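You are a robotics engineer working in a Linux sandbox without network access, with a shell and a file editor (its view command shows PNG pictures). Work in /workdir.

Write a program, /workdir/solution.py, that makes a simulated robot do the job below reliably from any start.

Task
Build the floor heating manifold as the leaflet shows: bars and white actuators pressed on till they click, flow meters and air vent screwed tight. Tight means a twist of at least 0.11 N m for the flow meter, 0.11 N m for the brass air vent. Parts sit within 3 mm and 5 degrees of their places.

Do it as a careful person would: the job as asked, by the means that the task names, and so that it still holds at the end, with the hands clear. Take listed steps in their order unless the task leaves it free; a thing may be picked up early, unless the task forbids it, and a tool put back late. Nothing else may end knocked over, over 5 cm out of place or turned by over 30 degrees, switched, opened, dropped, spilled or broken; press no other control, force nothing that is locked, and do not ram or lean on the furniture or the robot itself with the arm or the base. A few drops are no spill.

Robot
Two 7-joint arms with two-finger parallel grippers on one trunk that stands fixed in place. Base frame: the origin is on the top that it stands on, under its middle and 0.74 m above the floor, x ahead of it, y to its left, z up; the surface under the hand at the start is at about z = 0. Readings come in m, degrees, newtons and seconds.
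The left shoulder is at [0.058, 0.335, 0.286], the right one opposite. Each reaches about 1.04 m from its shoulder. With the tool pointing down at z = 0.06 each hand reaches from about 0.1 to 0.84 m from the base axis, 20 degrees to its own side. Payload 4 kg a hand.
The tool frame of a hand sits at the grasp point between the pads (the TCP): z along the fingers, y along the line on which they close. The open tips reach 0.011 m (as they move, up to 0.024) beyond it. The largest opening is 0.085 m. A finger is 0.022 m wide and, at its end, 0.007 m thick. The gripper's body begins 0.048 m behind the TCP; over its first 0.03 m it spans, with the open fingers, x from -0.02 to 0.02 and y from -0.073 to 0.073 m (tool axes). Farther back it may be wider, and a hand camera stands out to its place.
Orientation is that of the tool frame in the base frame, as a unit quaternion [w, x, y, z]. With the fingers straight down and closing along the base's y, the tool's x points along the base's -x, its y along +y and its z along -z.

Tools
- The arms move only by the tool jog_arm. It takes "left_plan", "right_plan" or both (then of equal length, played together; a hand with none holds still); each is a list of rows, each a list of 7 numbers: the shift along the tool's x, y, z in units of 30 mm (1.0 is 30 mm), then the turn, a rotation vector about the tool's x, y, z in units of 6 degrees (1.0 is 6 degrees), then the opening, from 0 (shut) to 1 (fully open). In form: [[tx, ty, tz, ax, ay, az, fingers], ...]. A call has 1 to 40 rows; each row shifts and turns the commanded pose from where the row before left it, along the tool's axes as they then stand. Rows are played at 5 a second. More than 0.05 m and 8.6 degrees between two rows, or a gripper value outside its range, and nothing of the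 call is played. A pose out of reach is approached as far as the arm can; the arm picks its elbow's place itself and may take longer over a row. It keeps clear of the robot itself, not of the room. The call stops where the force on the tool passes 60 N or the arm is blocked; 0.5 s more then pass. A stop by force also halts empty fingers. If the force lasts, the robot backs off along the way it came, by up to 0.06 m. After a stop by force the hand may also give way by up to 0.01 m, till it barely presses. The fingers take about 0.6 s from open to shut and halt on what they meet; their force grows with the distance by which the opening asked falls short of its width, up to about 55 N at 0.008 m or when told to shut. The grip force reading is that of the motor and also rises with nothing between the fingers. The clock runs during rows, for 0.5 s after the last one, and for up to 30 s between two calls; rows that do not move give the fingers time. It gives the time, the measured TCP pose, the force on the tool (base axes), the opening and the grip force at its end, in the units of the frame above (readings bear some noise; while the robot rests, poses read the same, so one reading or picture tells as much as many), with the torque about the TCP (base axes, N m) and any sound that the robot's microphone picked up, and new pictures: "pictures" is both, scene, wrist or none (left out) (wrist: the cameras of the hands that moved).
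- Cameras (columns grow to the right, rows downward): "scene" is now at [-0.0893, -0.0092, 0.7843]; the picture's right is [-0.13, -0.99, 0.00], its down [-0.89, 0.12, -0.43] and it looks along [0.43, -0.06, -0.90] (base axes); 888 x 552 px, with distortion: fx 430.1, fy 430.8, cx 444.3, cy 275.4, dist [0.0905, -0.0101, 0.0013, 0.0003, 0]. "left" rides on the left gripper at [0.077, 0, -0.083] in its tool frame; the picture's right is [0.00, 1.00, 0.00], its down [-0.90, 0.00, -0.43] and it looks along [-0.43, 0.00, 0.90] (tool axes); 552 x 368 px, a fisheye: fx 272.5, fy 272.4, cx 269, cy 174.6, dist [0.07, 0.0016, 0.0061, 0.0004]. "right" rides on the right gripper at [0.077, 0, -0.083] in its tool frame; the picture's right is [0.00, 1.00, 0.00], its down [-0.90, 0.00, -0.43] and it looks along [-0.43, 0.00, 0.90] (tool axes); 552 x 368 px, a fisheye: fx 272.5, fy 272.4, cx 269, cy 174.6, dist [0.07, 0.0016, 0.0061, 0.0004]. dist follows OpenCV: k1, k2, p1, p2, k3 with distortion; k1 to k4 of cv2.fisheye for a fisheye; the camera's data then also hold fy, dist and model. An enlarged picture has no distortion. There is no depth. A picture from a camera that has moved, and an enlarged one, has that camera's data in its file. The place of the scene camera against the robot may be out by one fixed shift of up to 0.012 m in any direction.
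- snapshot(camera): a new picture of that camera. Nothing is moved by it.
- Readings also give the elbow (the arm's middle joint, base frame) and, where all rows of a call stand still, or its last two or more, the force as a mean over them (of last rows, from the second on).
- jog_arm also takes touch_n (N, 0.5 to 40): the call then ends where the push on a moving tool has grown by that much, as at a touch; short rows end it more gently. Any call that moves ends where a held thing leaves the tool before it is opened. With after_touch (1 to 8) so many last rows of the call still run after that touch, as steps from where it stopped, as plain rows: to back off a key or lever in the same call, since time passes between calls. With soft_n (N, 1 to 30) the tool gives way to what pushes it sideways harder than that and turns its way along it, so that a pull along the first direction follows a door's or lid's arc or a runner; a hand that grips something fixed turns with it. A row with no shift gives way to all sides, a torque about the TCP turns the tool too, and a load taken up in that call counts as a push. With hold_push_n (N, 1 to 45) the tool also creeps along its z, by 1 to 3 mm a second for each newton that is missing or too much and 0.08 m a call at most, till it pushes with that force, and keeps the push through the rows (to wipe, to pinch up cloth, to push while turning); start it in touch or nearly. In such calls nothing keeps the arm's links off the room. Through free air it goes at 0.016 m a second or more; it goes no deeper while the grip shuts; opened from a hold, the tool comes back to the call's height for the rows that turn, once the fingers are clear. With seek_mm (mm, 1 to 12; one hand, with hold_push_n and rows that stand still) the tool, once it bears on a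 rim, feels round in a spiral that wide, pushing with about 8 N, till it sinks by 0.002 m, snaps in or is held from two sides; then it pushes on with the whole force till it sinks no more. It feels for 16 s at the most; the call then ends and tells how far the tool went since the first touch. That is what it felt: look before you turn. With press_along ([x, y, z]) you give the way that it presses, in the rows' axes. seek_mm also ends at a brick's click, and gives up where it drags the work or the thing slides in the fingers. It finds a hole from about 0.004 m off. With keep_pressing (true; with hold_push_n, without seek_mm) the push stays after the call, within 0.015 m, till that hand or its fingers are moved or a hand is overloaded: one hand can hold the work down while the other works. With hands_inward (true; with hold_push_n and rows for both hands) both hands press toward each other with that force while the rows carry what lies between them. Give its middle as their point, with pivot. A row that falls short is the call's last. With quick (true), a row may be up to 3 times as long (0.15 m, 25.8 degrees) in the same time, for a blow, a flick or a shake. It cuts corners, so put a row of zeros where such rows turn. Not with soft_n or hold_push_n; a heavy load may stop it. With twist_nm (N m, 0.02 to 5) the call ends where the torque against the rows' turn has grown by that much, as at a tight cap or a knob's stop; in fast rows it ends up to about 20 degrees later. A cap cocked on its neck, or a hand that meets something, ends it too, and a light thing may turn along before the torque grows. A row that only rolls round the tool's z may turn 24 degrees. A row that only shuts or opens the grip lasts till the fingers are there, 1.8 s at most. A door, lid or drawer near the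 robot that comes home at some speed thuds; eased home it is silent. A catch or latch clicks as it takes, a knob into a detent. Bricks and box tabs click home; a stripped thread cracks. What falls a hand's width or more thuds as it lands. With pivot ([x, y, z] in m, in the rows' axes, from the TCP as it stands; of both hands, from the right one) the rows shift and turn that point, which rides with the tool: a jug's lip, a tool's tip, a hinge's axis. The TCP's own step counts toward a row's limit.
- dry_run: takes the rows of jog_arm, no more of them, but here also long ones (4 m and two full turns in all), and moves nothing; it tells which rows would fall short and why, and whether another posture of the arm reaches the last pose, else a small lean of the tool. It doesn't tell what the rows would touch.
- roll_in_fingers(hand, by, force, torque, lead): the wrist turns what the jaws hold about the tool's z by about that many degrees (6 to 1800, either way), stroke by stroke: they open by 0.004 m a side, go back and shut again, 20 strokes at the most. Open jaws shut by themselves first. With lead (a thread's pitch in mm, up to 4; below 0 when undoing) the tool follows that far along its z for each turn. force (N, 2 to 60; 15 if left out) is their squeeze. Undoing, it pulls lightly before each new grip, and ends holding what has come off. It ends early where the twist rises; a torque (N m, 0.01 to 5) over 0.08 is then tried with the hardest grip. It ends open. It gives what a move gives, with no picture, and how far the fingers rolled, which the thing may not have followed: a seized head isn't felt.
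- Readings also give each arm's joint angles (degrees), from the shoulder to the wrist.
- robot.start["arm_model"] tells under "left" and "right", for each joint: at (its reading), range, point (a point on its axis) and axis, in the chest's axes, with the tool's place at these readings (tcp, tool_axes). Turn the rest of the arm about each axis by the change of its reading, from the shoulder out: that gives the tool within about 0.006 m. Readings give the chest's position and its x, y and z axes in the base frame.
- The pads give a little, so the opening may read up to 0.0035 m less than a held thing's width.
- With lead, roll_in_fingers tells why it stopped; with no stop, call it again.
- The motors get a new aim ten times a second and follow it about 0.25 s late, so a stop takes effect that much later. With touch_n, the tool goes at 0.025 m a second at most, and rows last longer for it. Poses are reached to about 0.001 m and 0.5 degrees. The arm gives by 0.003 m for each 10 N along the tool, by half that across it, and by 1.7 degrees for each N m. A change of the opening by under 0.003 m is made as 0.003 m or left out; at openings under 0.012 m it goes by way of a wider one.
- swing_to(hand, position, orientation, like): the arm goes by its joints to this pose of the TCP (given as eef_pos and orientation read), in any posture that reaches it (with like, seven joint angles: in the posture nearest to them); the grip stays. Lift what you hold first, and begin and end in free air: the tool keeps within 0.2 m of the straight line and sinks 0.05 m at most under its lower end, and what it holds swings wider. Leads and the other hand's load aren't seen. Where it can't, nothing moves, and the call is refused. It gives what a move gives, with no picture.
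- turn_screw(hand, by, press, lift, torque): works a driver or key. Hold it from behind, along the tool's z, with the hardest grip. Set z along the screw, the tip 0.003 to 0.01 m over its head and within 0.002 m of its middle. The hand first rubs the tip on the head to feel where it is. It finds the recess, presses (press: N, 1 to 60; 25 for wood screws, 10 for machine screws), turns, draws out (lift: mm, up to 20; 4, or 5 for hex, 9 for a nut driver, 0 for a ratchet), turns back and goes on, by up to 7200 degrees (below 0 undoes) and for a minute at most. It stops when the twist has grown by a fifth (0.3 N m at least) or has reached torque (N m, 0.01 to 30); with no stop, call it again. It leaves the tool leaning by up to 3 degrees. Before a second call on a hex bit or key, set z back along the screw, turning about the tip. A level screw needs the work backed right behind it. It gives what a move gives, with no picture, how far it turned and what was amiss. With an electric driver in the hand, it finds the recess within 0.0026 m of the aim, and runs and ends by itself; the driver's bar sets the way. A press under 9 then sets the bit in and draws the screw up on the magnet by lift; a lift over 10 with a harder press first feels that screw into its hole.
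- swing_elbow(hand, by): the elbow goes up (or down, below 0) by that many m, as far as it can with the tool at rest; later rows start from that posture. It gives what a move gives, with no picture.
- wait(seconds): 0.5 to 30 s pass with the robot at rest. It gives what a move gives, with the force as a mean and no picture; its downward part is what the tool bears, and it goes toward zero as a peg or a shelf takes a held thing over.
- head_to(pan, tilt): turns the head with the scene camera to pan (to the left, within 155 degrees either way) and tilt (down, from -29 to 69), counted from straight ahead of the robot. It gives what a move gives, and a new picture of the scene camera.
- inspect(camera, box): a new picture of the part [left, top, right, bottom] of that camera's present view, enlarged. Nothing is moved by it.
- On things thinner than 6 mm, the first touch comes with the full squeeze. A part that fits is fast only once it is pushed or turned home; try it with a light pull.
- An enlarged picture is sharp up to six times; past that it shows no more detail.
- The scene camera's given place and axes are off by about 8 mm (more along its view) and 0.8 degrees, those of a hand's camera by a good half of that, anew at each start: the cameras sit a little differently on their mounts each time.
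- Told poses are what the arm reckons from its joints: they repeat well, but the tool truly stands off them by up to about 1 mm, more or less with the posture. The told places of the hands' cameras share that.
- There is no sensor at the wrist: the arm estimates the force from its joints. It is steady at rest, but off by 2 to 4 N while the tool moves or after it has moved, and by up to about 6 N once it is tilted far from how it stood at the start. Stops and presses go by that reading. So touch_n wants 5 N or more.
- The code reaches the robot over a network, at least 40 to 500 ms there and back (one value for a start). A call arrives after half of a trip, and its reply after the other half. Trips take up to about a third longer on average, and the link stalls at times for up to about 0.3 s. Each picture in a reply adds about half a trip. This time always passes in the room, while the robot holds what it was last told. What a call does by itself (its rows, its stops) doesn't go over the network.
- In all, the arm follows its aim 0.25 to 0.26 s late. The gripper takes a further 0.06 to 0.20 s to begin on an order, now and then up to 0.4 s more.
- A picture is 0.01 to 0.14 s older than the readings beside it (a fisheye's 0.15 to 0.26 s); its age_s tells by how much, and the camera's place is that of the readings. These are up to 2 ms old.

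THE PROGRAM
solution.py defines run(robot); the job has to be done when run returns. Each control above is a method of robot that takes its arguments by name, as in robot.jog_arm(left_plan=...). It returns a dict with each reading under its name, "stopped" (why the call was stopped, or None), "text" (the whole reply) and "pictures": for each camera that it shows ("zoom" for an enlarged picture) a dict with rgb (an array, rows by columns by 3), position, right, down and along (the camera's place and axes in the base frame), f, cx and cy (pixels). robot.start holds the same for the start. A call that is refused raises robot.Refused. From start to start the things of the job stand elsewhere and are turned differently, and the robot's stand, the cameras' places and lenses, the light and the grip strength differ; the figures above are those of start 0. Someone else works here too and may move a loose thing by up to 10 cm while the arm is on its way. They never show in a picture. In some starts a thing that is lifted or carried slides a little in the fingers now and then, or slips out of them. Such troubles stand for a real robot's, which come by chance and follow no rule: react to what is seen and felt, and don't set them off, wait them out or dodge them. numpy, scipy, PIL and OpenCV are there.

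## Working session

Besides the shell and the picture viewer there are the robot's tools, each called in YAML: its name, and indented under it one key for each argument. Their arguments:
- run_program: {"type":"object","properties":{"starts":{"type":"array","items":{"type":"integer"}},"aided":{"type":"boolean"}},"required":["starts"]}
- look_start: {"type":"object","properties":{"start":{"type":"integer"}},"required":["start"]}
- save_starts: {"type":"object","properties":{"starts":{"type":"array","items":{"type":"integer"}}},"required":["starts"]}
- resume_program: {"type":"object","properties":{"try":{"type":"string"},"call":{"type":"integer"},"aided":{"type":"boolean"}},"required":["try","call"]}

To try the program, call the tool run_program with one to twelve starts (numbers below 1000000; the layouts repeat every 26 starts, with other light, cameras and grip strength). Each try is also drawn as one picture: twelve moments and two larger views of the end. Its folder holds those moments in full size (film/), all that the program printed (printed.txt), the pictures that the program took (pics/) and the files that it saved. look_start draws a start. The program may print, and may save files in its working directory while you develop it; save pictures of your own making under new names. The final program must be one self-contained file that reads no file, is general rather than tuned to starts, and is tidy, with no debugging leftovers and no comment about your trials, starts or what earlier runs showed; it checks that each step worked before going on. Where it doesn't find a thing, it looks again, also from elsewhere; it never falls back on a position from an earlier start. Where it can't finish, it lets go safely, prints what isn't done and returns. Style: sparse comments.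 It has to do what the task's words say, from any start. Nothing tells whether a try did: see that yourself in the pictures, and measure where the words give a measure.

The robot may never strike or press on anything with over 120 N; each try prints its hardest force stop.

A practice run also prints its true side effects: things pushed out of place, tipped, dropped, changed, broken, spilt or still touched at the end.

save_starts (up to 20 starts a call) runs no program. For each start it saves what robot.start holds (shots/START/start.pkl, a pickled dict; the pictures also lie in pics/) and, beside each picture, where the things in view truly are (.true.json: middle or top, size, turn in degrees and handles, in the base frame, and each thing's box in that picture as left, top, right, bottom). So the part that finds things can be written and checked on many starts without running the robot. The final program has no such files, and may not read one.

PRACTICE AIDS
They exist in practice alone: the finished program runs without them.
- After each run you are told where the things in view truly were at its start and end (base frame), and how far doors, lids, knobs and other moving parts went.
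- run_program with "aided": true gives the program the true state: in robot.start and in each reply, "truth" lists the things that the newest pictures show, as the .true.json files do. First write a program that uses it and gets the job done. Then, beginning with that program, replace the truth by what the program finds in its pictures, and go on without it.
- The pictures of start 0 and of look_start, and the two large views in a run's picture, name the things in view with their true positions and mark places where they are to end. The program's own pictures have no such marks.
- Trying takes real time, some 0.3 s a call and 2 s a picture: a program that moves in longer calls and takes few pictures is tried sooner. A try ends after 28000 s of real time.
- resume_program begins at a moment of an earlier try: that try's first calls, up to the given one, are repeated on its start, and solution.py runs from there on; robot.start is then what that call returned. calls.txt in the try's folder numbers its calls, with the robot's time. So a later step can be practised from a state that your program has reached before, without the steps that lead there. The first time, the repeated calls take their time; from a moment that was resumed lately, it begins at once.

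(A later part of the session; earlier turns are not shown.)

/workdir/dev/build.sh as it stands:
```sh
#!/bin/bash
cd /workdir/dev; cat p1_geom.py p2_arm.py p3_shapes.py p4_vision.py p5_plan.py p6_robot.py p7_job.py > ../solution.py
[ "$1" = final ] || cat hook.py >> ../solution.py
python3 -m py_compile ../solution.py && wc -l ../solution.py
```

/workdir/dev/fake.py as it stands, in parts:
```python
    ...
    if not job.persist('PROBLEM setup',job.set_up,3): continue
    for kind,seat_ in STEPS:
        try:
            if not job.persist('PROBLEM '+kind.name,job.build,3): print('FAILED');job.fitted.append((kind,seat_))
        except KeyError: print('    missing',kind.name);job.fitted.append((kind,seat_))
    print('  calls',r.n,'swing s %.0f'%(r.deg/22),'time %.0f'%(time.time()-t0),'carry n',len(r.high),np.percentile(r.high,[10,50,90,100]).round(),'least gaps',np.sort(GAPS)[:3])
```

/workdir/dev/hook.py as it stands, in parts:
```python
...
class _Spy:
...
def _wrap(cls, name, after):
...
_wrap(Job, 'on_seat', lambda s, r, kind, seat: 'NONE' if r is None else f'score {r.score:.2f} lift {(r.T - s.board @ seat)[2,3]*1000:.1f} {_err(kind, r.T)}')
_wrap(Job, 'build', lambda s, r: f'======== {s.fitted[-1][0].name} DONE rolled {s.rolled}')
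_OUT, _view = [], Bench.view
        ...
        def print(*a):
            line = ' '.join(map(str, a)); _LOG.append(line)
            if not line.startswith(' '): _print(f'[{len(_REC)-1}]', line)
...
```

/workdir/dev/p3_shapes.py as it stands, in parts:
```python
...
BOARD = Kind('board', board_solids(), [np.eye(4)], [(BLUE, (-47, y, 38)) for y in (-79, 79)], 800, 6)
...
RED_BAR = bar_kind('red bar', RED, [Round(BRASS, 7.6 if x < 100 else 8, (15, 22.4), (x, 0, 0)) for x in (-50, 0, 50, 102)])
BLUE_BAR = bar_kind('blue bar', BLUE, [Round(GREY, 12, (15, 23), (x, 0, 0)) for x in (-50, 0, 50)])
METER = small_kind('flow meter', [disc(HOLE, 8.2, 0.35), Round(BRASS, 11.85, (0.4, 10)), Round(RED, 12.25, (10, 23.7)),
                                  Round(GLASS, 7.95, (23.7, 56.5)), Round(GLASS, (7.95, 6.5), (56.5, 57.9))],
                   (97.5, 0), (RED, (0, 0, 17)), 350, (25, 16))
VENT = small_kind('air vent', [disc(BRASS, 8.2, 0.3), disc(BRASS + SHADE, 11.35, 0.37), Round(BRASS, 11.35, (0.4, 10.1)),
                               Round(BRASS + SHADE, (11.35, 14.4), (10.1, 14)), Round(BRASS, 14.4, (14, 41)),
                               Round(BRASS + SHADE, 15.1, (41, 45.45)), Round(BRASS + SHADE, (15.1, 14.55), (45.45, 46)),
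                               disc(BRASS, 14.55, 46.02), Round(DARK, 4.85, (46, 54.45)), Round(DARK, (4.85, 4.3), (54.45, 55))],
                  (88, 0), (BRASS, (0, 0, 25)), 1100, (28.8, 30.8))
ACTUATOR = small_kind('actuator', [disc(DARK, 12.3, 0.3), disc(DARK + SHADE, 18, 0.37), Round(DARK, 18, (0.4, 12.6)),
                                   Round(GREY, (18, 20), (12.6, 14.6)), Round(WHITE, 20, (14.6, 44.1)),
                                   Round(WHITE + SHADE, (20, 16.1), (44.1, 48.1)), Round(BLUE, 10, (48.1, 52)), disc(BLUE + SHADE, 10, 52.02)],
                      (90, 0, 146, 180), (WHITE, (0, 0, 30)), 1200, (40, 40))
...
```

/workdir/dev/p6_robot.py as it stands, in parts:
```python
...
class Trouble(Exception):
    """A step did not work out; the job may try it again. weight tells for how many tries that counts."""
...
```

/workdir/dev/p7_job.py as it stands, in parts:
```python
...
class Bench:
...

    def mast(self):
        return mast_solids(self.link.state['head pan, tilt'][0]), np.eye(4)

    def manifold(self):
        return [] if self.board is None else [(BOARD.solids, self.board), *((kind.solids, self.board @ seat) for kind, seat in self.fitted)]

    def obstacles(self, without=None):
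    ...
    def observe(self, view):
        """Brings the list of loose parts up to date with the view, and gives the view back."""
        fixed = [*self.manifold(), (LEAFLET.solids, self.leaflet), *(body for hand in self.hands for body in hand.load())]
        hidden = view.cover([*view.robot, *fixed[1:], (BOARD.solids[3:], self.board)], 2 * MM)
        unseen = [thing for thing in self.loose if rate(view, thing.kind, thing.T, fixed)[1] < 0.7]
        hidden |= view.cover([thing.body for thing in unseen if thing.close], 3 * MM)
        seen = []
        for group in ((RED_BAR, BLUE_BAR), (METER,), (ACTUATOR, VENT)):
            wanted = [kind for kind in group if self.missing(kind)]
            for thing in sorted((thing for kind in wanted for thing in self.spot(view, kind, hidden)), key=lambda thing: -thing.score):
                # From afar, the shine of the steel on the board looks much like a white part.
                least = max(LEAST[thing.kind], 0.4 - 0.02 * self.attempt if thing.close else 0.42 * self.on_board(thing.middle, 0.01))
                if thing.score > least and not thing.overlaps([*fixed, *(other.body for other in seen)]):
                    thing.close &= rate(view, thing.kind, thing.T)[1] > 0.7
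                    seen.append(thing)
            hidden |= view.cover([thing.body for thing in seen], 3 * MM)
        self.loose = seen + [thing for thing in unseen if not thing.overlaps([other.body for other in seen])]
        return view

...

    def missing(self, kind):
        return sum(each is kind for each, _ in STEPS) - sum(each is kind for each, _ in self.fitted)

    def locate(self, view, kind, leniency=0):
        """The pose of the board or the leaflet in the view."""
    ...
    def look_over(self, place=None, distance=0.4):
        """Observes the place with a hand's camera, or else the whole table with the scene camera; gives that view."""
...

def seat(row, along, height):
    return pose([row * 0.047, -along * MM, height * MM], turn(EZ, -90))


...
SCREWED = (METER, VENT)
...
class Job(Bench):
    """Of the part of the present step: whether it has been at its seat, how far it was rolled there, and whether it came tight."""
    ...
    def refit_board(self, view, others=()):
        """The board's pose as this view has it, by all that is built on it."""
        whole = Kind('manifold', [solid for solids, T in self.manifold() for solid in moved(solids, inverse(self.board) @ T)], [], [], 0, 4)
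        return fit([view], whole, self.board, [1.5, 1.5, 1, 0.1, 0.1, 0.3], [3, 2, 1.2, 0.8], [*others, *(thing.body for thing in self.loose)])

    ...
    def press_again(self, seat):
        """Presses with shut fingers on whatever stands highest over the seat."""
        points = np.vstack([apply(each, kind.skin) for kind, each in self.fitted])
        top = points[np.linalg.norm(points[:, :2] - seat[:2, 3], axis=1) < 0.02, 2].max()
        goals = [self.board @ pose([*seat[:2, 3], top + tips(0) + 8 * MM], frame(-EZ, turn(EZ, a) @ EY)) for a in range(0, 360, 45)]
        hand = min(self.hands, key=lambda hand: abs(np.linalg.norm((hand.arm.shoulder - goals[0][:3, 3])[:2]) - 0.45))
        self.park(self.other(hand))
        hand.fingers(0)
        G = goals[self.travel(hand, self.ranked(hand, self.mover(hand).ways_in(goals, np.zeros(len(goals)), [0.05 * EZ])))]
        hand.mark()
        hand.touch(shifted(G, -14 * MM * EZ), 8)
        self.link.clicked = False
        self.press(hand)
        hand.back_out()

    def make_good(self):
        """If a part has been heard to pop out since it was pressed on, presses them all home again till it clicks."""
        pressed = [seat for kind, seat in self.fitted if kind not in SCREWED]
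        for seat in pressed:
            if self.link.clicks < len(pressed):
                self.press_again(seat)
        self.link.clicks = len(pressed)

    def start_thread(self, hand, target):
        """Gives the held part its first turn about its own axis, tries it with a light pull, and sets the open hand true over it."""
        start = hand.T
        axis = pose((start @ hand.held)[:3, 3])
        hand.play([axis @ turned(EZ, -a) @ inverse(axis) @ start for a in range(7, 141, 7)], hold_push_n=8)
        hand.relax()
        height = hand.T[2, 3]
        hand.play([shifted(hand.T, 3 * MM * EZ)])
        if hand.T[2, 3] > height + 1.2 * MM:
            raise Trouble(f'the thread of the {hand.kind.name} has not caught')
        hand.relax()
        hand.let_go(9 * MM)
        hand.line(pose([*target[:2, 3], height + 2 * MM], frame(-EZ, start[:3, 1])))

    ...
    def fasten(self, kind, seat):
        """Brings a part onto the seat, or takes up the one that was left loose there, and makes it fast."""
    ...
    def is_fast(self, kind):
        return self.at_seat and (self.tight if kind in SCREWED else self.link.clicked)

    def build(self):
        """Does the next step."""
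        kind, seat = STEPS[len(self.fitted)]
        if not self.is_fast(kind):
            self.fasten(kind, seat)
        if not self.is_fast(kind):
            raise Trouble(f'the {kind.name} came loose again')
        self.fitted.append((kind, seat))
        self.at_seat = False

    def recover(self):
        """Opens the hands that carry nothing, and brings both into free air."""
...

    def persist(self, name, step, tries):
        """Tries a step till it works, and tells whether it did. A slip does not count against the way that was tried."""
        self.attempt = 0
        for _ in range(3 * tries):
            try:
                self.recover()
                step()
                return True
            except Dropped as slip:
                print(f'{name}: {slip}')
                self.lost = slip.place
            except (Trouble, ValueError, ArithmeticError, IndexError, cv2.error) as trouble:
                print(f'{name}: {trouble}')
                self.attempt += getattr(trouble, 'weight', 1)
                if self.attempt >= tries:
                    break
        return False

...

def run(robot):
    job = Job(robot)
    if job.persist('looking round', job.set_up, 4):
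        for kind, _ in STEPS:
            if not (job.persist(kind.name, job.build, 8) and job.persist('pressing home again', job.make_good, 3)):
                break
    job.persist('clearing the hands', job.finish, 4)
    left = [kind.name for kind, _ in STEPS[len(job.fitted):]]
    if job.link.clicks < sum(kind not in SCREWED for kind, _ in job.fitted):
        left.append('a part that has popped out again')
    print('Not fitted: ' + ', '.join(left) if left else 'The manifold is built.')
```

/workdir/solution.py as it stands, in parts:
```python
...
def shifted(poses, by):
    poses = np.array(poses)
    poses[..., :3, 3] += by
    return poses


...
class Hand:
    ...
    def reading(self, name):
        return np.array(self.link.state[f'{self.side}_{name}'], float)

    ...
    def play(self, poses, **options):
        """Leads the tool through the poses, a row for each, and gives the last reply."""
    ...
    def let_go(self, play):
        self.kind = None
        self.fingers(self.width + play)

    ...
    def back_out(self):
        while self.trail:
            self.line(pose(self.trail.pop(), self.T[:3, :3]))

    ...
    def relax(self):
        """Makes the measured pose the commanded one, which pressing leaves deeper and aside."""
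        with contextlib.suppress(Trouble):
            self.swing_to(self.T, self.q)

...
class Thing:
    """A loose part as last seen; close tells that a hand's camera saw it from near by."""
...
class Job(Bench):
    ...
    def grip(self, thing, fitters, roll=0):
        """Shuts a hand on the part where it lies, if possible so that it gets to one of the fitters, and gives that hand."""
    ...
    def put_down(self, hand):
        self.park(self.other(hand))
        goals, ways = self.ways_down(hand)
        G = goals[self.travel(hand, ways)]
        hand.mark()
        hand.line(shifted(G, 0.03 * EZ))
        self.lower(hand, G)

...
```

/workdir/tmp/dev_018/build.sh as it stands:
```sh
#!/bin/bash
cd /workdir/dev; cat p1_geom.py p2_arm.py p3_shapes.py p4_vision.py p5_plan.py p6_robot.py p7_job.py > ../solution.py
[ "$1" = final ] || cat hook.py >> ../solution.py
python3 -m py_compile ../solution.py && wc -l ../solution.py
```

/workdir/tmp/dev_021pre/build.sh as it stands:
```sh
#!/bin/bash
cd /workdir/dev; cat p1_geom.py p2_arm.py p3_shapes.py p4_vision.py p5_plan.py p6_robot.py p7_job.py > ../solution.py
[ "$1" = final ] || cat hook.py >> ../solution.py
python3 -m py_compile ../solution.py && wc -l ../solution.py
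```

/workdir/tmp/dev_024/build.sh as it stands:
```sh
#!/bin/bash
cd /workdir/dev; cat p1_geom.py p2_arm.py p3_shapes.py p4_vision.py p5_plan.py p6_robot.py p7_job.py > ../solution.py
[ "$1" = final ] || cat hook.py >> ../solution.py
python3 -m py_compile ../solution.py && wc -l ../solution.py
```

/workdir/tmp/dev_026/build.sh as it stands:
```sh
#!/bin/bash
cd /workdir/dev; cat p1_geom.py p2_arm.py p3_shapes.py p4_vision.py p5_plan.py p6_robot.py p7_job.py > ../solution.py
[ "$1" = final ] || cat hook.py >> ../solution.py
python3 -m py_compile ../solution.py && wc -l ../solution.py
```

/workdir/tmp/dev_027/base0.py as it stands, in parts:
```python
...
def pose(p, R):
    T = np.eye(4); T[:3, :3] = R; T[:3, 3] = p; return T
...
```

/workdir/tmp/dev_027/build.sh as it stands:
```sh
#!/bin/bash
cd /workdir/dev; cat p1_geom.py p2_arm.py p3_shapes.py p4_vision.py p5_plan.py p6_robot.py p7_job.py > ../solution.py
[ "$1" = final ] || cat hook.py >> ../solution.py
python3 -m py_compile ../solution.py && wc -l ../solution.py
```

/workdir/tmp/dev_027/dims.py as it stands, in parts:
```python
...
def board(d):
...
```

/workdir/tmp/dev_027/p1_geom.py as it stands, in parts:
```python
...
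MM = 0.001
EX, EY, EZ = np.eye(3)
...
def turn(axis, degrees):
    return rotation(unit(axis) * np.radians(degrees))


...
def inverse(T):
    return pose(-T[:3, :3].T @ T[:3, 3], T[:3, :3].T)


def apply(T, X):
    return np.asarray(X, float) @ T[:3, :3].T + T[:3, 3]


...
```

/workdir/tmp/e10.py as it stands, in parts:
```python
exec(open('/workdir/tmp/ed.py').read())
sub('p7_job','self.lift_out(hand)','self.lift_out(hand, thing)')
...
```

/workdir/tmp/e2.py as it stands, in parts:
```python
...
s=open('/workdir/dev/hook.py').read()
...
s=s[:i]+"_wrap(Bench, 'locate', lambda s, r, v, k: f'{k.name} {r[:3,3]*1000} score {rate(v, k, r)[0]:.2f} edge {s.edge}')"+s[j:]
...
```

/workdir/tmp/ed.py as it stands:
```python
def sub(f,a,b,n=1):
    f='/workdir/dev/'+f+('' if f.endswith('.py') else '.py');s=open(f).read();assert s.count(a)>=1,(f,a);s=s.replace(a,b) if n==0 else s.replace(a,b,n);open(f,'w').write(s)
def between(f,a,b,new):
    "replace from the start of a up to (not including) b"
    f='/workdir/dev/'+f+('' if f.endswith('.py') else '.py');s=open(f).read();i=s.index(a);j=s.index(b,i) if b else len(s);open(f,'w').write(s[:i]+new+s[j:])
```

```bash
cd /workdir; cat dev/p4_vision.py
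```

```text
# ---------------------------------------------------------------- pictures

def ramp(x, zero, one):
    return np.clip((x - zero) / (one - zero), 0, 1)


def sample(image, uv):
    flat = uv.reshape(len(uv), -1, 2).astype(np.float32)
    values = cv2.remap(image, flat, None, cv2.INTER_LINEAR, borderMode=cv2.BORDER_REPLICATE)
    return values.reshape(*uv.shape[:-1], *image.shape[2:])


class View:
    """One picture with its lens and its pose, and how much each pixel looks like each telling colour."""

    def __init__(self, picture, correction=np.eye(4), robot=()):
        self.told = pose(picture['position'], frame(picture['along'], picture['down']))
        self.T = self.told @ correction
        self.f = np.array([picture['f'], picture.get('fy', picture['f'])])
        self.centre = np.array([picture['cx'], picture['cy']])
        self.model, self.dist, self.robot = picture.get('model'), picture.get('dist'), list(robot)
        rgb = cv2.GaussianBlur(np.asarray(picture['rgb'], np.float32), (0, 0), 0.7)
        self.shape = rgb.shape[:2]
        few = rgb[::4, ::4].reshape(-1, 3)
        plain = few[(few.min(1) > 0.7 * few.max(1)) & (few.max(1) > 50)]
        self.rgb = rgb / (np.median(plain, 0) if len(plain) else np.full(3, 128, np.float32))
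        self.log = np.log(self.rgb + 0.25)
        hue, saturation, value = cv2.split(cv2.cvtColor(self.rgb, cv2.COLOR_RGB2HSV))
        saturation *= value / (value + 0.04)
        grey = ramp(saturation, 0.25, 0.15)
        light = self.rgb.mean(2)
        small = cv2.resize(np.where((grey > 0.5) & (light > 0.5), light, 1), None, fx=1 / 8, fy=1 / 8, interpolation=cv2.INTER_AREA)
        window = 2 * int(min(self.f[0] / 60, 60)) + 1
        around = cv2.medianBlur(np.clip(small * 100, 0, 255).astype(np.uint8), window)
        light = light / cv2.resize(around.astype(np.float32) / 100, self.shape[::-1])

        def tint(middle, spread, least):
            return ramp(np.abs((hue - middle + 180) % 360 - 180), spread + 8, spread) * ramp(saturation, least - 0.15, least)

        yellow = tint(42, 14, 0.38)
        self.colours = np.stack([tint(358, 10, 0.5), tint(218, 18, 0.45), yellow, yellow, grey * ramp(light, 1.06, 1.22),
                                 ramp(saturation, 0.45, 0.3) * ramp(light, 0.85, 0.6), 0 * grey])
        self.golden = hue / 4.5 + saturation / 0.17

    @property
    def eye(self):
        return self.T[:3, 3]

    def bend(self, x):
        r2 = (x * x).sum(-1, keepdims=True)
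        if self.model == 'fisheye':
            r = np.sqrt(r2) + 1e-12
            t = np.arctan(r)
            return x / r * t * np.polyval([*self.dist[::-1], 1], t * t)
        if self.model:
            k1, k2, p1, p2, k3 = self.dist
            a, b, r2 = x[..., :1], x[..., 1:], np.minimum(r2, 3)
            skew = np.concatenate([2 * p1 * a * b + p2 * (r2 + 2 * a * a), p1 * (r2 + 2 * b * b) + 2 * p2 * a * b], -1)
            return x * np.polyval([k3, k2, k1, 1], r2) + skew
        return x

    def project(self, X, T=None):
        c = apply(inverse(self.T if T is None else T), X)
        return self.bend(c[..., :2] / np.maximum(c[..., 2:], 1e-3)) * self.f + self.centre

    def rays(self, uv):
        seen = (np.asarray(uv, float) - self.centre) / self.f
        x = seen.copy()
        for _ in range(25 if self.model else 0):
            x += seen - self.bend(x)
        return unit(np.concatenate([x, np.ones_like(x[..., :1])], -1) @ self.T[:3, :3].T)

    def at_height(self, uv, z):
        rays = self.rays(uv)
        return self.eye + rays * (z - self.eye[2]) / np.minimum(rays[..., 2:], -1e-3)

    def shows(self, uv, margin=2):
        return (uv > margin).all(-1) & (uv < np.array(self.shape[::-1]) - margin - 1).all(-1)

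    def pixel(self, point):
        """The width of a pixel at that point, in m."""
        return np.linalg.norm(point - self.eye) / self.f[0]

    def normals(self, P, across):
        uv = self.project(P)
        along = unit(self.project(P + 1e-4 * np.cross(across, unit(P - self.eye))) - uv)
        normal = along[:, ::-1] * [1, -1]
        return uv, normal * np.sign(((self.project(P + 1e-4 * across) - uv) * normal).sum(1, keepdims=True))

    def cover(self, bodies, grow):
        mask = np.zeros(self.shape, np.uint8)
        for solids, T in bodies:
            for solid in solids:
                S = T @ solid.T
                P = solid.skin(max(solid.size / 4, 5 * MM))
                P = apply(S, P + grow * np.sign(P))
                P = P[unit(P - self.eye) @ self.T[:3, 2] > 0.3]
                if len(P) > 2:
                    cv2.fillConvexPoly(mask, cv2.convexHull(np.round(self.project(P)).astype(np.int32)), 1)
        return mask > 0

    def tell_brass_from(self, wood):
        """Over these bodies, only what is more golden than their wood counts as brass."""
        mask = self.cover(wood, 3 * MM) & (self.colours[WOOD] > 0)
        if mask.any():
            self.colours[BRASS][mask] *= ramp(self.golden[mask] - np.percentile(self.golden[mask], 30), 0.7, 1.3)

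    def relief(self, hidden):
        """Compact patches that are rich in sharp edges, unlike the bare table and its soft shadows."""
        pixel = self.pixel(self.at_height(np.array(self.shape[::-1]) / 2, 0))
        fine, gaps, thin = (cv2.getStructuringElement(cv2.MORPH_ELLIPSE, (2 * round(max(1, r * MM / pixel)) + 1,) * 2) for r in (1, 11, 9))
        edges = (cv2.morphologyEx(self.log[..., 1], cv2.MORPH_GRADIENT, fine) > 0.06) & ~hidden
        filled = cv2.morphologyEx(edges.astype(np.uint8), cv2.MORPH_CLOSE, gaps) & ~hidden
        return cv2.morphologyEx(filled, cv2.MORPH_OPEN, thin) > 0

    def contrast(self, uv, normal, sides, depth):
        """For each outline point: how well the colours on its two sides match, and its telling colours."""
        first, second = np.minimum(sides % SHADE, NONE)
        like = np.where(first == WOOD, BRASS, first) == np.where(second == WOOD, BRASS, second)
        H, W = self.shape
        step = (normal * depth).reshape(len(uv), *[1] * (uv.ndim - 2), 2)
        a, b = (np.clip(np.round(uv + s * step), 0, [W - 1, H - 1]).astype(int) for s in (1, -1))
        a, b = (p[..., 1] * W + p[..., 0] for p in (a, b))
        maps = self.colours.reshape(len(self.colours), -1)
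        first, second = (c.reshape(len(uv), *[1] * (uv.ndim - 2)) for c in (first, second))
        match = np.stack([maps[first, a] - maps[first, b], maps[second, b] - maps[second, a]])
        return match, np.where(like, NONE, np.stack([first.ravel(), second.ravel()]))

    def slope(self, uv, normal, width):
        step = (normal * width).reshape(len(uv), *[1] * (uv.ndim - 2), 2)
        return np.linalg.norm(sample(self.log, uv + step) - sample(self.log, uv - step), axis=-1)


def judge(view, P, across, sides, shifts, depth):
    """How well the picture bears out an outline at each of the shifts (pixels), from 0 to 1."""
    uv, normal = view.normals(P, across)
    seen = view.shows(uv + shifts.mean(0)) & (sides[0] % SHADE != sides[1] % SHADE)
    if seen.sum() < 12:
        return np.zeros(len(shifts))
    uv, normal = uv[seen, None] + shifts, normal[seen]
    depth = max(1.0, depth / view.pixel(P.mean(0)))
    match, colours = view.contrast(uv, normal, sides[:, seen], depth)
    edge = view.slope(uv, normal, depth) - 0.5 * view.slope(uv, normal[:, ::-1] * [1, -1], depth)
    score, weight = 6 * ramp(edge, 0.03, 0.2).mean(0), 6
    for colour in range(NONE):
        mine = colours == colour
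        if mine.any():
            share = min(np.sqrt(mine.sum()), 5) * (0.5 if colour == DARK else 1)
            score, weight = score + share * match[mine].mean(0), weight + share
    return score / weight * min(1, seen.mean() + 0.3)


def search(views, kind, poses, offsets, depth, others=(), colour=None, best=3):
    """The best few of the poses, each tried at all the offsets."""
    found = []
    for T in poses:
        middle, scores = apply(T, kind.middle), np.zeros(len(offsets))
        for view in views:
            marks = outline(kind.looks(T), T, view.eye, kind.step * 1.5, others)
            if len(marks[0]) > 12 and (colour is None or (marks[2] % SHADE == colour).any()):
                scores += judge(view, *marks, view.project(middle + offsets) - view.project(middle), depth)
        found.append((scores.max(), pose(offsets[scores.argmax()]) @ T))
    found.sort(key=lambda item: -item[0])
    picks = []
    for score, T in found:
        if len(picks) < best and all(apart(kind, T, other) > 0.3 * kind.size for _, other in picks):
            picks.append((score, T))
    return picks


def apart(kind, A, B):
    """How far the thing's points lie apart at two poses; a round part may spin about its axis."""
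    P = np.array([[0, 0, 0], 2 * kind.middle * EZ]) if kind.spins else kind.skin[::9]
    return np.linalg.norm(apply(A, P) - apply(B, P), axis=1).max()


def find_edges(view, kind, T, reach, others):
    P, across, sides = outline(kind.looks(T), T, view.eye, kind.step * 0.6, [*view.robot, *others])
    uv, normal = view.normals(P, across)
    seen = view.shows(uv, 4)
    if not seen.any():
        return P[seen], uv[seen], normal[seen]
    P, uv, normal, sides = P[seen], uv[seen], normal[seen], sides[:, seen]
    pixel = view.pixel(P.mean(0))
    reach, width = max(reach / pixel, 1.5), max(0.7, reach / pixel / 12)
    offsets = np.linspace(-reach, reach, 2 * int(2 * reach / width) + 1)
    line = uv[:, None] + offsets[:, None] * normal[:, None]
    along = 2 * width * normal[:, None, ::-1] * [1, -1]
    slope = sum(view.slope(line + k * along, normal, width) for k in (-1, 0, 1)) / 3
    match, _ = view.contrast(line, normal, sides, max(1.5, MM / pixel))
    peak = (slope[:, 1:-1] >= slope[:, :-2]) & (slope[:, 1:-1] > slope[:, 2:]) & (slope[:, 1:-1] > 0.025)
    merit = np.sqrt(slope) * np.exp(1.2 * match.sum(0) - (offsets / reach) ** 2)
    rows, k = np.arange(len(P)), (merit[:, 1:-1] * peak).argmax(1) + 1
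    a, b, c = (slope[rows, k + i] for i in (-1, 0, 1))
    offset = offsets[k] + (offsets[1] - offsets[0]) * (c - a) / np.maximum(2 * (2 * b - a - c), 1e-9)
    good = peak.any(1)
    return P[good], (uv + offset[:, None] * normal)[good], normal[good]


def fit(views, kind, T, freedom, reaches, others=(), axes=np.eye(3), lens=np.zeros(6)):
    """Moves the thing till its outline lies on the edges in the views. freedom and lens give the likely size (mm, degrees)
    of the corrections to its pose and to the camera's. The views' poses are corrected in place."""
    spread = np.concatenate([freedom, lens]) * np.tile(np.repeat([MM, np.radians(1)], 3), 2)
    free = np.flatnonzero(spread)
    centre, cameras, x = pose(apply(T, kind.middle), axes), [view.T for view in views], np.zeros(12)

    def placed(x):
        return centre @ twist(x[:6]) @ inverse(centre) @ T

    for reach in reaches:
        rows, weights, limits = [], [], []
        for view, camera in zip(views, cameras):
            P, uv, normal = find_edges(view, kind, placed(x), reach * MM, others)
            if len(P) < 6:
                continue
            own, pixel = apply(inverse(placed(x)), P), view.pixel(P.mean(0))
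            nudged = [x, *(x + 0.01 * spread * np.eye(12)[free])]
            misses = np.array([((view.project(apply(placed(y), own), camera @ twist(y[6:])) - uv) * normal).sum(1) for y in nudged])
            noise = max(0.25 * MM / pixel, 0.4)
            rows.append(np.vstack([misses[0], (misses[1:] - misses[0]) / 0.01]).T / noise)
            weights.append(np.full(len(P), min(1, 40 / len(P))))
            limits.append(np.full(len(P), max(1, reach * MM / pixel / noise / 4)))
        if not rows:
            break
        rows, weights, limits = np.vstack(rows), np.concatenate(weights), np.concatenate(limits)
        miss, J, step = rows[:, 0], rows[:, 1:], np.zeros(len(free))
        for _ in range(6):
            w = weights / (limits ** 2 + (miss + J @ step) ** 2)
            step = -np.linalg.solve(J.T @ (w[:, None] * J) + np.eye(len(free)), J.T @ (w * miss) + x[free] / spread[free])
        x[free] += step * spread[free]
        for view, camera in zip(views, cameras):
            view.T = camera @ twist(x[6:])
    return placed(x)


def rate(view, kind, T, others=()):
    """How well the view bears out the thing at this pose, and the share of its outline that can be seen."""
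    marks = outline(kind.looks(T), T, view.eye, kind.step * 0.6, [*view.robot, *others])
    whole = len(outline(kind.looks(T), T, view.eye, kind.step * 0.6)[0])
    if len(marks[0]) < 12:
        return 0.0, 0.0
    return judge(view, *marks, np.zeros((1, 2)), 1.6 * MM)[0], view.shows(view.project(marks[0])).sum() / whole


def rate_all(views, kind, T, others):
    scores, shares = np.transpose([rate(view, kind, T, others) for view in views])
    return scores @ shares / max(shares.sum(), 1.5)


def blobs(view, mask, height, area):
    """Patches of the mask that have about that area (mm squared) and lie over the table, the likeliest first."""
    mask = cv2.morphologyEx(mask.astype(np.uint8), cv2.MORPH_CLOSE, np.ones((3, 3)))
    _, _, stats, middles = cv2.connectedComponentsWithStats(mask)
    points = view.at_height(middles, height)
    size = stats[:, 4] * (np.linalg.norm(points - view.eye, axis=1) / view.f[0] / MM) ** 2 / area
    keep = (size > 0.2) & (size < 3) & (np.abs(points[:, 0] - 0.3) < 0.42) & (np.abs(points[:, 1]) < 0.85)
    keep[0] = False
    return middles[keep][np.argsort(np.abs(np.log(size[keep])))]


def grid(reach, step, a=EX, b=EY):
    k = np.arange(-reach, reach + step / 2, step) * MM
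    return (k[:, None, None] * a + k[None, :, None] * b).reshape(-1, 3)


def recognise(view, kind, colour, spot, uv, level=0.0):
    """The best resting pose of that kind with its telling spot at that pixel, and its score."""
    slack = max(2.5 * MM, kind.size / 25)
    poses = []
    for rest in kind.rests:
        upright = kind.spins and abs(rest[2, 2]) > 0.9
        for yaw in [0] if upright else np.linspace(0, 360, int(2.2 * kind.size / slack) + 1, endpoint=False):
            T = pose(EZ * level) @ turned(EZ, yaw) @ rest
            at = apply(T, spot)
            poses.append(pose(view.at_height(uv, at[2]) - at) @ T)
    best = 0.0, None
    for score, T in search([view], kind, poses, grid(3 * slack / MM, slack / MM), slack, colour=colour):
        if score > 0.15:
            T = fit([view], kind, T, [10, 10, 0, 0, 0, 10], slack / MM * np.array([2.5, 2, 1.2, 0.7]))
            best = max(best, (rate(view, kind, T)[0], T), key=lambda item: item[0])
    return best


def attitudes(kind):
    if kind.spins:
        return [turned(EZ, yaw) @ turned(EY, tilt) for tilt in range(7, 180, 15)
                for yaw in np.linspace(0, 360, int(24 * np.sin(np.radians(tilt))) + 1, endpoint=False)]
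    return [turned(EZ, yaw) @ turned(EY, pitch) @ turned(EX, roll)
            for yaw in range(0, 360, 6) for pitch in (-15, 0, 15) for roll in range(-160, 161, 40)]


def recognise_askew(views, kind, uv, others):
    """The best pose of that kind, at any tilt and height, with its telling spot at that pixel of the first view, and its score."""
    first, slack, (colour, spot) = views[0], max(2.5 * MM, kind.size / 25), kind.spots[0]
    poses = [pose(first.at_height(uv, 0.045)) @ R @ pose(-spot) for R in attitudes(kind)]
    best = 0.0, None
    for _, T in search([first], kind, poses, grid(4 * slack / MM, slack / MM), slack, colour=colour, best=5):
        middle = apply(T, kind.middle)
        ray = unit(middle - first.eye)
        pivot = pose(middle, frame(ray, np.cross(ray, T[:3, 2 * kind.spins])))
        pitched = [pivot @ turned(EY, pitch) @ inverse(pivot) @ T for pitch in range(-30, 31, 5)]
        for _, start in search(views[1:], kind, pitched, np.arange(-60, 41, 2)[:, None] * MM * ray, slack, others, best=2):
            found = fit(views, kind, start, np.full(6, 10), slack / MM * np.array([3, 2.5, 2, 1.5, 1, 0.7, 0.4]), others)
            best = max(best, (rate_all(views, kind, found, others), found), key=lambda item: item[0])
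    return best


def left_edge(view):
    """The y of the table's left edge, the nearest long line that runs straight ahead; None if there is none."""
    x, y = np.meshgrid(np.arange(-0.05, 0.68, 0.005), np.arange(0.33, 0.85, 0.002))
    hidden = view.cover(view.robot, 8 * MM)
    steps = []
    for slant in np.radians([-1.5, -0.75, 0, 0.75, 1.5]):
        uv = view.project(np.stack([x, y + slant * (x - 0.3), 0 * x], -1))
        seen = view.shows(uv) & (sample(hidden.astype(np.float32), uv) == 0)
        colour, seen = sample(view.log, uv), seen[6:] & seen[:-6]
        change = colour[6:] - colour[:-6]
        change = np.concatenate([change[..., 1:2], 3 * (change[..., :1] - change[..., 2:])], -1)
        steps.append([np.linalg.norm(np.median(row[ok], 0)) if ok.sum() > 40 else 0 for row, ok in zip(change, seen)])
    steps = np.max(steps, 0)
    if steps.max() < 0.04:
        return None
    first = np.argmax(steps > max(0.04, 0.4 * steps.max()))
    return y[3 + first + steps[first:first + 8].argmax(), 0]
```

```bash
cd /workdir; cp -r dev tmp/dev_before_stock; cat > tmp/e1.py <<'EOF'
exec(open('/workdir/tmp/ed.py').read())
sub('p7_job','''    def manifold(self):
        return [] if self.board is None else [(BOARD.solids, self.board), *((kind.solids, self.board @ seat) for kind, seat in self.fitted)]
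''','''    def manifold(self, without=None):
        if self.board is None:
            return []
        return [(BOARD.solids, self.board), *((step.kind.solids, self.board @ step.seat) for step in self.fitted if step is not without)]
''')
sub('p7_job','''    def missing(self, kind):
        return sum(each is kind for each, _ in STEPS) - sum(each is kind for each, _ in self.fitted)

''','')
sub('p7_job','''            wanted = [kind for kind in group if self.missing(kind)]
''','''            wanted = [kind for kind in group if any(step.kind is kind for step in self.pending)]
''')
sub('p7_job','''    def mast(self):
''','''    @property
    def pending(self):
        return [step for step in STEPS if step not in self.fitted]

    def mast(self):
''')
between('p7_job','def seat(row, along, height):','LEAST = ','''class Step:
    """A part of that kind, and its seat on the board."""

    def __init__(self, kind, row, along, height):
        self.kind, self.seat = kind, pose([row * 0.047, -along * MM, height * MM], turn(EZ, -90))


STEPS = [Step(RED_BAR, 1, 0, 51), Step(BLUE_BAR, -1, 0, 51), *(Step(METER, 1, x, 66.5) for x in (-50, 0, 50)),
         Step(VENT, 1, 102, 66.5), *(Step(ACTUATOR, -1, x, 66) for x in (-50, 0, 50))]
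''')
sub('p7_job','''np.vstack([apply(each, kind.skin) for kind, each in self.fitted])''','''np.vstack([apply(step.seat, step.kind.skin) for step in self.fitted])''')
between('p7_job','    def make_good(self):','    def start_thread(','''    def take_stock(self):
        """Strikes off the fitted parts that are not to be seen on their seats, from afar or from near by."""
        doubted = self.fitted
        for place in (None, apply(self.board, BOARD.middle)):
            if doubted:
                view = self.look_over(place, 0.33)
                view.T = self.board @ inverse(self.refit_board(view)) @ view.T
                doubted = [step for step in doubted if rate(view, step.kind, self.board @ step.seat, self.manifold(step))[0] < 0.32]
        self.fitted = [step for step in self.fitted if step not in doubted]

    @property
    def pressed(self):
        return [step for step in self.fitted if step.kind not in SCREWED]

    @property
    def popped(self):
        return self.link.clicks < len(self.pressed)

    def make_good(self):
        """Looks the manifold over if it is complete or a part was heard to pop out, and presses such a part home again."""
        if self.popped or not self.pending:
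            self.take_stock()
        for step in self.pressed:
            if self.popped:
                self.press_again(step.seat)
        self.link.clicks = min(self.link.clicks, len(self.pressed))

''')
between('p7_job','''        kind, seat = STEPS[len(self.fitted)]''','        self.at_seat = False\n\n    def recover','''        step = self.pending[0]
        if not self.is_fast(step.kind):
            self.fasten(step.kind, step.seat)
        if not self.is_fast(step.kind):
            raise Trouble(f'the {step.kind.name} came loose again')
        self.fitted.append(step)
''')
between('p7_job','def run(robot):',None,'''def run(robot):
    job = Job(robot)
    going = job.persist('looking round', job.set_up, 4)
    for _ in range(2 * len(STEPS)):
        if going and job.pending:
            going = job.persist(job.pending[0].kind.name, job.build, 8) and job.persist('checking the work', job.make_good, 3)
    job.persist('clearing the hands', job.finish, 4)
    left = [step.kind.name for step in job.pending] + job.popped * ['a part that has popped out again']
    print('Not fitted: ' + ', '.join(left) if left else 'The manifold is built.')
''')
sub('p7_job','''    def persist(self, name, step, tries):
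        """Tries a step till it works''','''    def persist(self, name, action, tries):
        """Tries an action till it works''')
sub('p7_job','''                step()
''','''                action()
''')
sub('hook','s.fitted[-1][0].name','s.fitted[-1].kind.name')
sub('fake','''    for kind,seat_ in STEPS:
        try:
            if not job.persist('PROBLEM '+kind.name,job.build,3): print('FAILED');job.fitted.append((kind,seat_))
        except KeyError: print('    missing',kind.name);job.fitted.append((kind,seat_))''','''    for st in STEPS:
        kind=st.kind
        try:
            if not job.persist('PROBLEM '+kind.name,job.build,3): print('FAILED');job.fitted.append(st)
        except KeyError: print('    missing',kind.name);job.fitted.append(st)''')
EOF
python3 tmp/e1.py; cat >> dev/hook.py <<'EOF'
_stock0 = Job.take_stock
def _stock1(s):
    global rate
    r0 = rate
    def rate(v, kind, T, others=()):
        r = r0(v, kind, T, others)
        if sys._getframe(1).f_code.co_name in ('take_stock', '<listcomp>') and 'take_stock' in (sys._getframe(1).f_code.co_name, sys._getframe(2).f_code.co_name): print(f'[stock] {kind.name} {r[0]:.2f} {r[1]:.2f}')
        return r
    try: _stock0(s)
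    finally: rate = r0
Job.take_stock = _stock1
EOF
grep -n "self.missing\|fitted" dev/p7_job.py; dev/build.sh; cat tmp/t_ups.py | head -30
export OPENBLAS_NUM_THREADS=1; (timeout 560 python3 dev/fake.py 4 20 2>&1 | grep -hv takes > tmp/f1.txt &  timeout 560 python3 dev/fake.py 22 19 2>&1 | grep -hv takes > tmp/f2.txt; wait); cut -c1-200 tmp/f1.txt tmp/f2.txt
```

```text
39:        self.fitted, self.loose, self.examined = [], [], []
52:        return [step for step in STEPS if step not in self.fitted]
60:        return [(BOARD.solids, self.board), *((step.kind.solids, self.board @ step.seat) for step in self.fitted if step is not without)]
644:        points = np.vstack([apply(step.seat, step.kind.skin) for step in self.fitted])
658:        """Strikes off the fitted parts that are not to be seen on their seats, from afar or from near by."""
659:        doubted = self.fitted
665:        self.fitted = [step for step in self.fitted if step not in doubted]
669:        return [step for step in self.fitted if step.kind not in SCREWED]
758:        self.fitted.append(step)
804:    print('Not fitted: ' + ', '.join(left) if left else 'The manifold is built.')
2202 ../solution.py
exec(open('/workdir/dev/replay.py').read())
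KINDS={k.name:k for k in PARTS}
def load(run):
    rec,V=pickle.load(open(f'/workdir/runs/{run}/rec.pkl','rb'));return rec,{o['n']:o for o in V}
def restore(rec,o):
    class R: pass
    R.start=unpack(rec[0][2]);R.Refused=Refused
    j=Job(R);j.board,j.leaflet,j.fitted=o['board'],o['leaflet'],STEPS[:o['fitted']]
    for r in rec[1:o['n']+1]:
        if not isinstance(r[2],str): j.link.state.update({k:v for k,v in r[2].items() if k!='pictures'})
    for h in j.hands: d=o['hands'][h.side];h.correction,h.kind,h.held=d['correction'],KINDS.get(d['kind']),d['held']
    p=dict(o['pic']);p['rgb']=cv2.imdecode(p['rgb'],1);hand=([h for h in j.hands if h.side==o['side']]+[None])[0]
    if hand: hand.picture=lambda *a:dict(p,position=(o['T']@inverse(hand.correction))[:3,3])
    else: j.link.call=lambda *a,**k:{'pictures':{'scene':p}}
    v=_view(j,hand);v.T=o['T'].copy();return j,v
if __name__=='__main__':
    rec,V=load('029_start5006');t=[t for t in V[1293]['truth'] if t['tilt']>170][0];print(t)
    T=pose(t['centre'])@turned(EY,180)@pose(-ACTUATOR.middle);ims=[]
    for n,o in V.items():
        if n<391 or n>1302: continue
        if n>600 and n<1280: continue
        j,v=restore(rec,o);s,sh=rate(v,ACTUATOR,T)
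        if sh>.5:
            F=fit([v],ACTUATOR,T,[3,3,0,0,0,0],[5,3,2,1.2]);print(n,o['by'],f'px {v.pixel(T[:3,3])*1000:.2f} lean {angle(v.eye-T[:3,3],EZ):.0f} score {rate(v,ACTUATOR,F)[0]:.2f}',(F-T)[:3,3]*1000)
            u=v.project(np.array(t['centre']));r=int(.05/v.pixel(T[:3,3]));crop=lambda im:cv2.resize(cv2.getRectSubPix(im,(2*r,2*r),tuple(u)),(190,190))
            ims.append(np.vstack([crop(np.ascontiguousarray(v.picture[...,::-1])),crop(classes(v))]))
    mont(ims,8)
layout 4 edge 0.66
  calls 434 swing s 273 time 108 carry n 92 [ 94. 123. 177. 181.] least gaps [20.6 23.4 25.2]
layout 20 edge 0.67
   HIGH set_on flow meter left [204. 204. 181. 181. 179.] [299.8 337.4 114.1] [-37.  55.   0. 106. -26.  85.  -9.] -> [292.3  26.3 189.5] [ 31.  21. -29. 108.  12.  55.  25.]
   NEAR hand_over load 317 manifold gap 15.2 start gaps tool 17.0 arm 30.0 [377.2  30.4  98.6]
  calls 418 swing s 252 time 104 carry n 87 [ 95. 125. 181. 204.] least gaps [15.2 20.6 22.6]
layout 22 edge 0.41
   NEAR hand_over load 366 manifold gap 15.1 start gaps tool 23.7 arm 30.0 [ 129.  -529.8  111.4]
   HIGH set_on actuator left [204. 189. 180. 175. 181. 176. 162.] [359.3  80.3 142.6] [ -2.  50.  -0. 112. -58.  77. -17.] -> [ 246.2 -224.4  187.1] [ 71.  43.   0.  65.  -0.  72. -11.]
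  calls 448 swing s 260 time 114 carry n 109 [ 95. 125. 181. 204.] least gaps [15.1 16.6 20.7]
layout 19 edge 0.43
  calls 436 swing s 271 time 105 carry n 100 [ 92. 125. 181. 188.] least gaps [20.4 21.  21.2]
```

```bash
cd /workdir; sed -n 655,684p dev/p7_job.py; sed -n 750,806p dev/p7_job.py; tail -12 dev/hook.py; cat dev/stress3.py; python3 -m pyflakes solution.py 2>/dev/null | head; ls runs | tail -3; df -h . | tail -1
```

```text
        hand.back_out()

    def take_stock(self):
        """Strikes off the fitted parts that are not to be seen on their seats, from afar or from near by."""
        doubted = self.fitted
        for place in (None, apply(self.board, BOARD.middle)):
            if doubted:
                view = self.look_over(place, 0.33)
                view.T = self.board @ inverse(self.refit_board(view)) @ view.T
                doubted = [step for step in doubted if rate(view, step.kind, self.board @ step.seat, self.manifold(step))[0] < 0.32]
        self.fitted = [step for step in self.fitted if step not in doubted]

    @property
    def pressed(self):
        return [step for step in self.fitted if step.kind not in SCREWED]

    @property
    def popped(self):
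        return self.link.clicks < len(self.pressed)

    def make_good(self):
        """Looks the manifold over if it is complete or a part was heard to pop out, and presses such a part home again."""
        if self.popped or not self.pending:
            self.take_stock()
        for step in self.pressed:
            if self.popped:
                self.press_again(step.seat)
        self.link.clicks = min(self.link.clicks, len(self.pressed))

    def start_thread(self, hand, target):

    def build(self):
        """Does the next step."""
        step = self.pending[0]
        if not self.is_fast(step.kind):
            self.fasten(step.kind, step.seat)
        if not self.is_fast(step.kind):
            raise Trouble(f'the {step.kind.name} came loose again')
        self.fitted.append(step)
        self.at_seat = False

    def recover(self):
        """Opens the hands that carry nothing, and brings both into free air."""
        for hand in sorted(self.hands, key=lambda hand: bool(hand.kind)):
            if not hand.kind and hand.opening == 0:
                hand.let_go(11 * MM)
            hand.back_out()

    def persist(self, name, action, tries):
        """Tries an action till it works, and tells whether it did. A slip does not count against the way that was tried."""
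        self.attempt = 0
        for _ in range(3 * tries):
            try:
                self.recover()
                action()
                return True
            except Dropped as slip:
                print(f'{name}: {slip}')
                self.lost = slip.place
            except (Trouble, ValueError, ArithmeticError, IndexError, cv2.error) as trouble:
                print(f'{name}: {trouble}')
                self.attempt += getattr(trouble, 'weight', 1)
                if self.attempt >= tries:
                    break
        return False

    def finish(self):
        for hand in self.hands:
            if hand.kind and self.attempt < 2:
                self.put_down(hand)
            elif hand.kind:
                self.lower(hand, shifted(hand.T, -apply(hand.T @ hand.held, hand.kind.skin)[:, 2].min() * EZ))
        for hand in self.hands:
            self.park(hand)


def run(robot):
    job = Job(robot)
    going = job.persist('looking round', job.set_up, 4)
    for _ in range(2 * len(STEPS)):
        if going and job.pending:
            going = job.persist(job.pending[0].kind.name, job.build, 8) and job.persist('checking the work', job.make_good, 3)
    job.persist('clearing the hands', job.finish, 4)
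    left = [step.kind.name for step in job.pending] + job.popped * ['a part that has popped out again']
    print('Not fitted: ' + ', '.join(left) if left else 'The manifold is built.')
_wrap(Job, 'lift_out', lambda s, r, h, t: f'{_held(h)} at {h.T[:3,3]*1000} F {h.reading("wrist_force")}')
_stock0 = Job.take_stock
def _stock1(s):
    global rate
    r0 = rate
    def rate(v, kind, T, others=()):
        r = r0(v, kind, T, others)
        if sys._getframe(1).f_code.co_name in ('take_stock', '<listcomp>') and 'take_stock' in (sys._getframe(1).f_code.co_name, sys._getframe(2).f_code.co_name): print(f'[stock] {kind.name} {r[0]:.2f} {r[1]:.2f}')
        return r
    try: _stock0(s)
    finally: rate = r0
Job.take_stock = _stock1


# ---- dev: scores of on_seat with and without the part; pulls parts out to exercise make_good
_build3, _rate3, _SC = Job.build, rate, []
def rate(*a, **k):
    r = _rate3(*a, **k); _SC.append(r[0]); return r
_SEEN = set()
def _build(self):
    kind, seat = STEPS[len(self.fitted)]
    if len(self.fitted) not in _SEEN and not self.holder():
        _SEEN.add(len(self.fitted))
        self.on_seat(kind, seat); print('SCORE empty', kind.name, round(max(_SC[-2:]), 2))
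    _build3(self)
    self.fitted.pop()
    try:
        self.on_seat(kind, seat); print('SCORE there', kind.name, round(max(_SC[-2:]), 2))
        if len(self.fitted) in (1, 3, 8):
            hand = self.grip(Thing(kind, self.board @ seat, 1, True), self.hands)
            hand.kind = None
            n = self.link.clicks
            for _ in range(12):
                if self.link.clicks == n and hand.reading('wrist_force')[2] > -45:
                    hand.play([shifted(hand.T, 2 * MM * EZ)])
            print('PULLED', kind.name, n, self.link.clicks, hand.reading('wrist_force'))
            hand.relax()
            hand.let_go(11 * MM)
            hand.back_out()
    except Trouble as e:
        print('stress trouble', e)
    self.fitted.append((kind, seat))
Job.build = _build
_wrap(Job, 'press_again', lambda s, r, seat: f'{seat[:3,3]*1000} clicks {s.link.clicks}')
044_start1068
045_start1062
046_start1059
/dev/vda        252G  9.7G   72G  12% /
```

```bash
cd /workdir; cat > dev/stress4.py <<'EOF'


# ---- dev: takes a fitted actuator off again and lays it on the table, to exercise take_stock; pops a bar to exercise press_again
_build4, _SEEN = Job.build, set()
def _build(self):
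    _build4(self)
    n = len(self.fitted)
    if n in (3, 8) and n not in _SEEN:
        _SEEN.add(n)
        k = {3: 1, 8: 6}[n]
        step = self.fitted.pop(k)
        try:
            hand = self.grip(Thing(step.kind, self.board @ step.seat, 1, True), self.hands)
            c = self.link.clicks
            for _ in range(12):
                if self.link.clicks == c and hand.reading('wrist_force')[2] > -45:
                    hand.play([shifted(hand.T, 2 * MM * EZ)])
            print('PULLED', step.kind.name, c, self.link.clicks, hand.reading('wrist_force'))
            hand.relax()
            if n == 8 and self.link.clicks < c:
                hand.back_out()
                self.put_down(hand)
                self.loose = self.loose[:-1]
                print('LAID ASIDE')
            else:
                hand.let_go(11 * MM)
                hand.back_out()
        except Trouble as e:
            print('stress trouble', e)
        self.fitted.insert(k, step)
Job.build = _build
_wrap(Job, 'press_again', lambda s, r, seat: f'{seat[:3,3]*1000} clicks {s.link.clicks}')
EOF
dev/build.sh; cat dev/stress4.py >> solution.py; python3 -m py_compile solution.py
```

```text
2202 ../solution.py
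```

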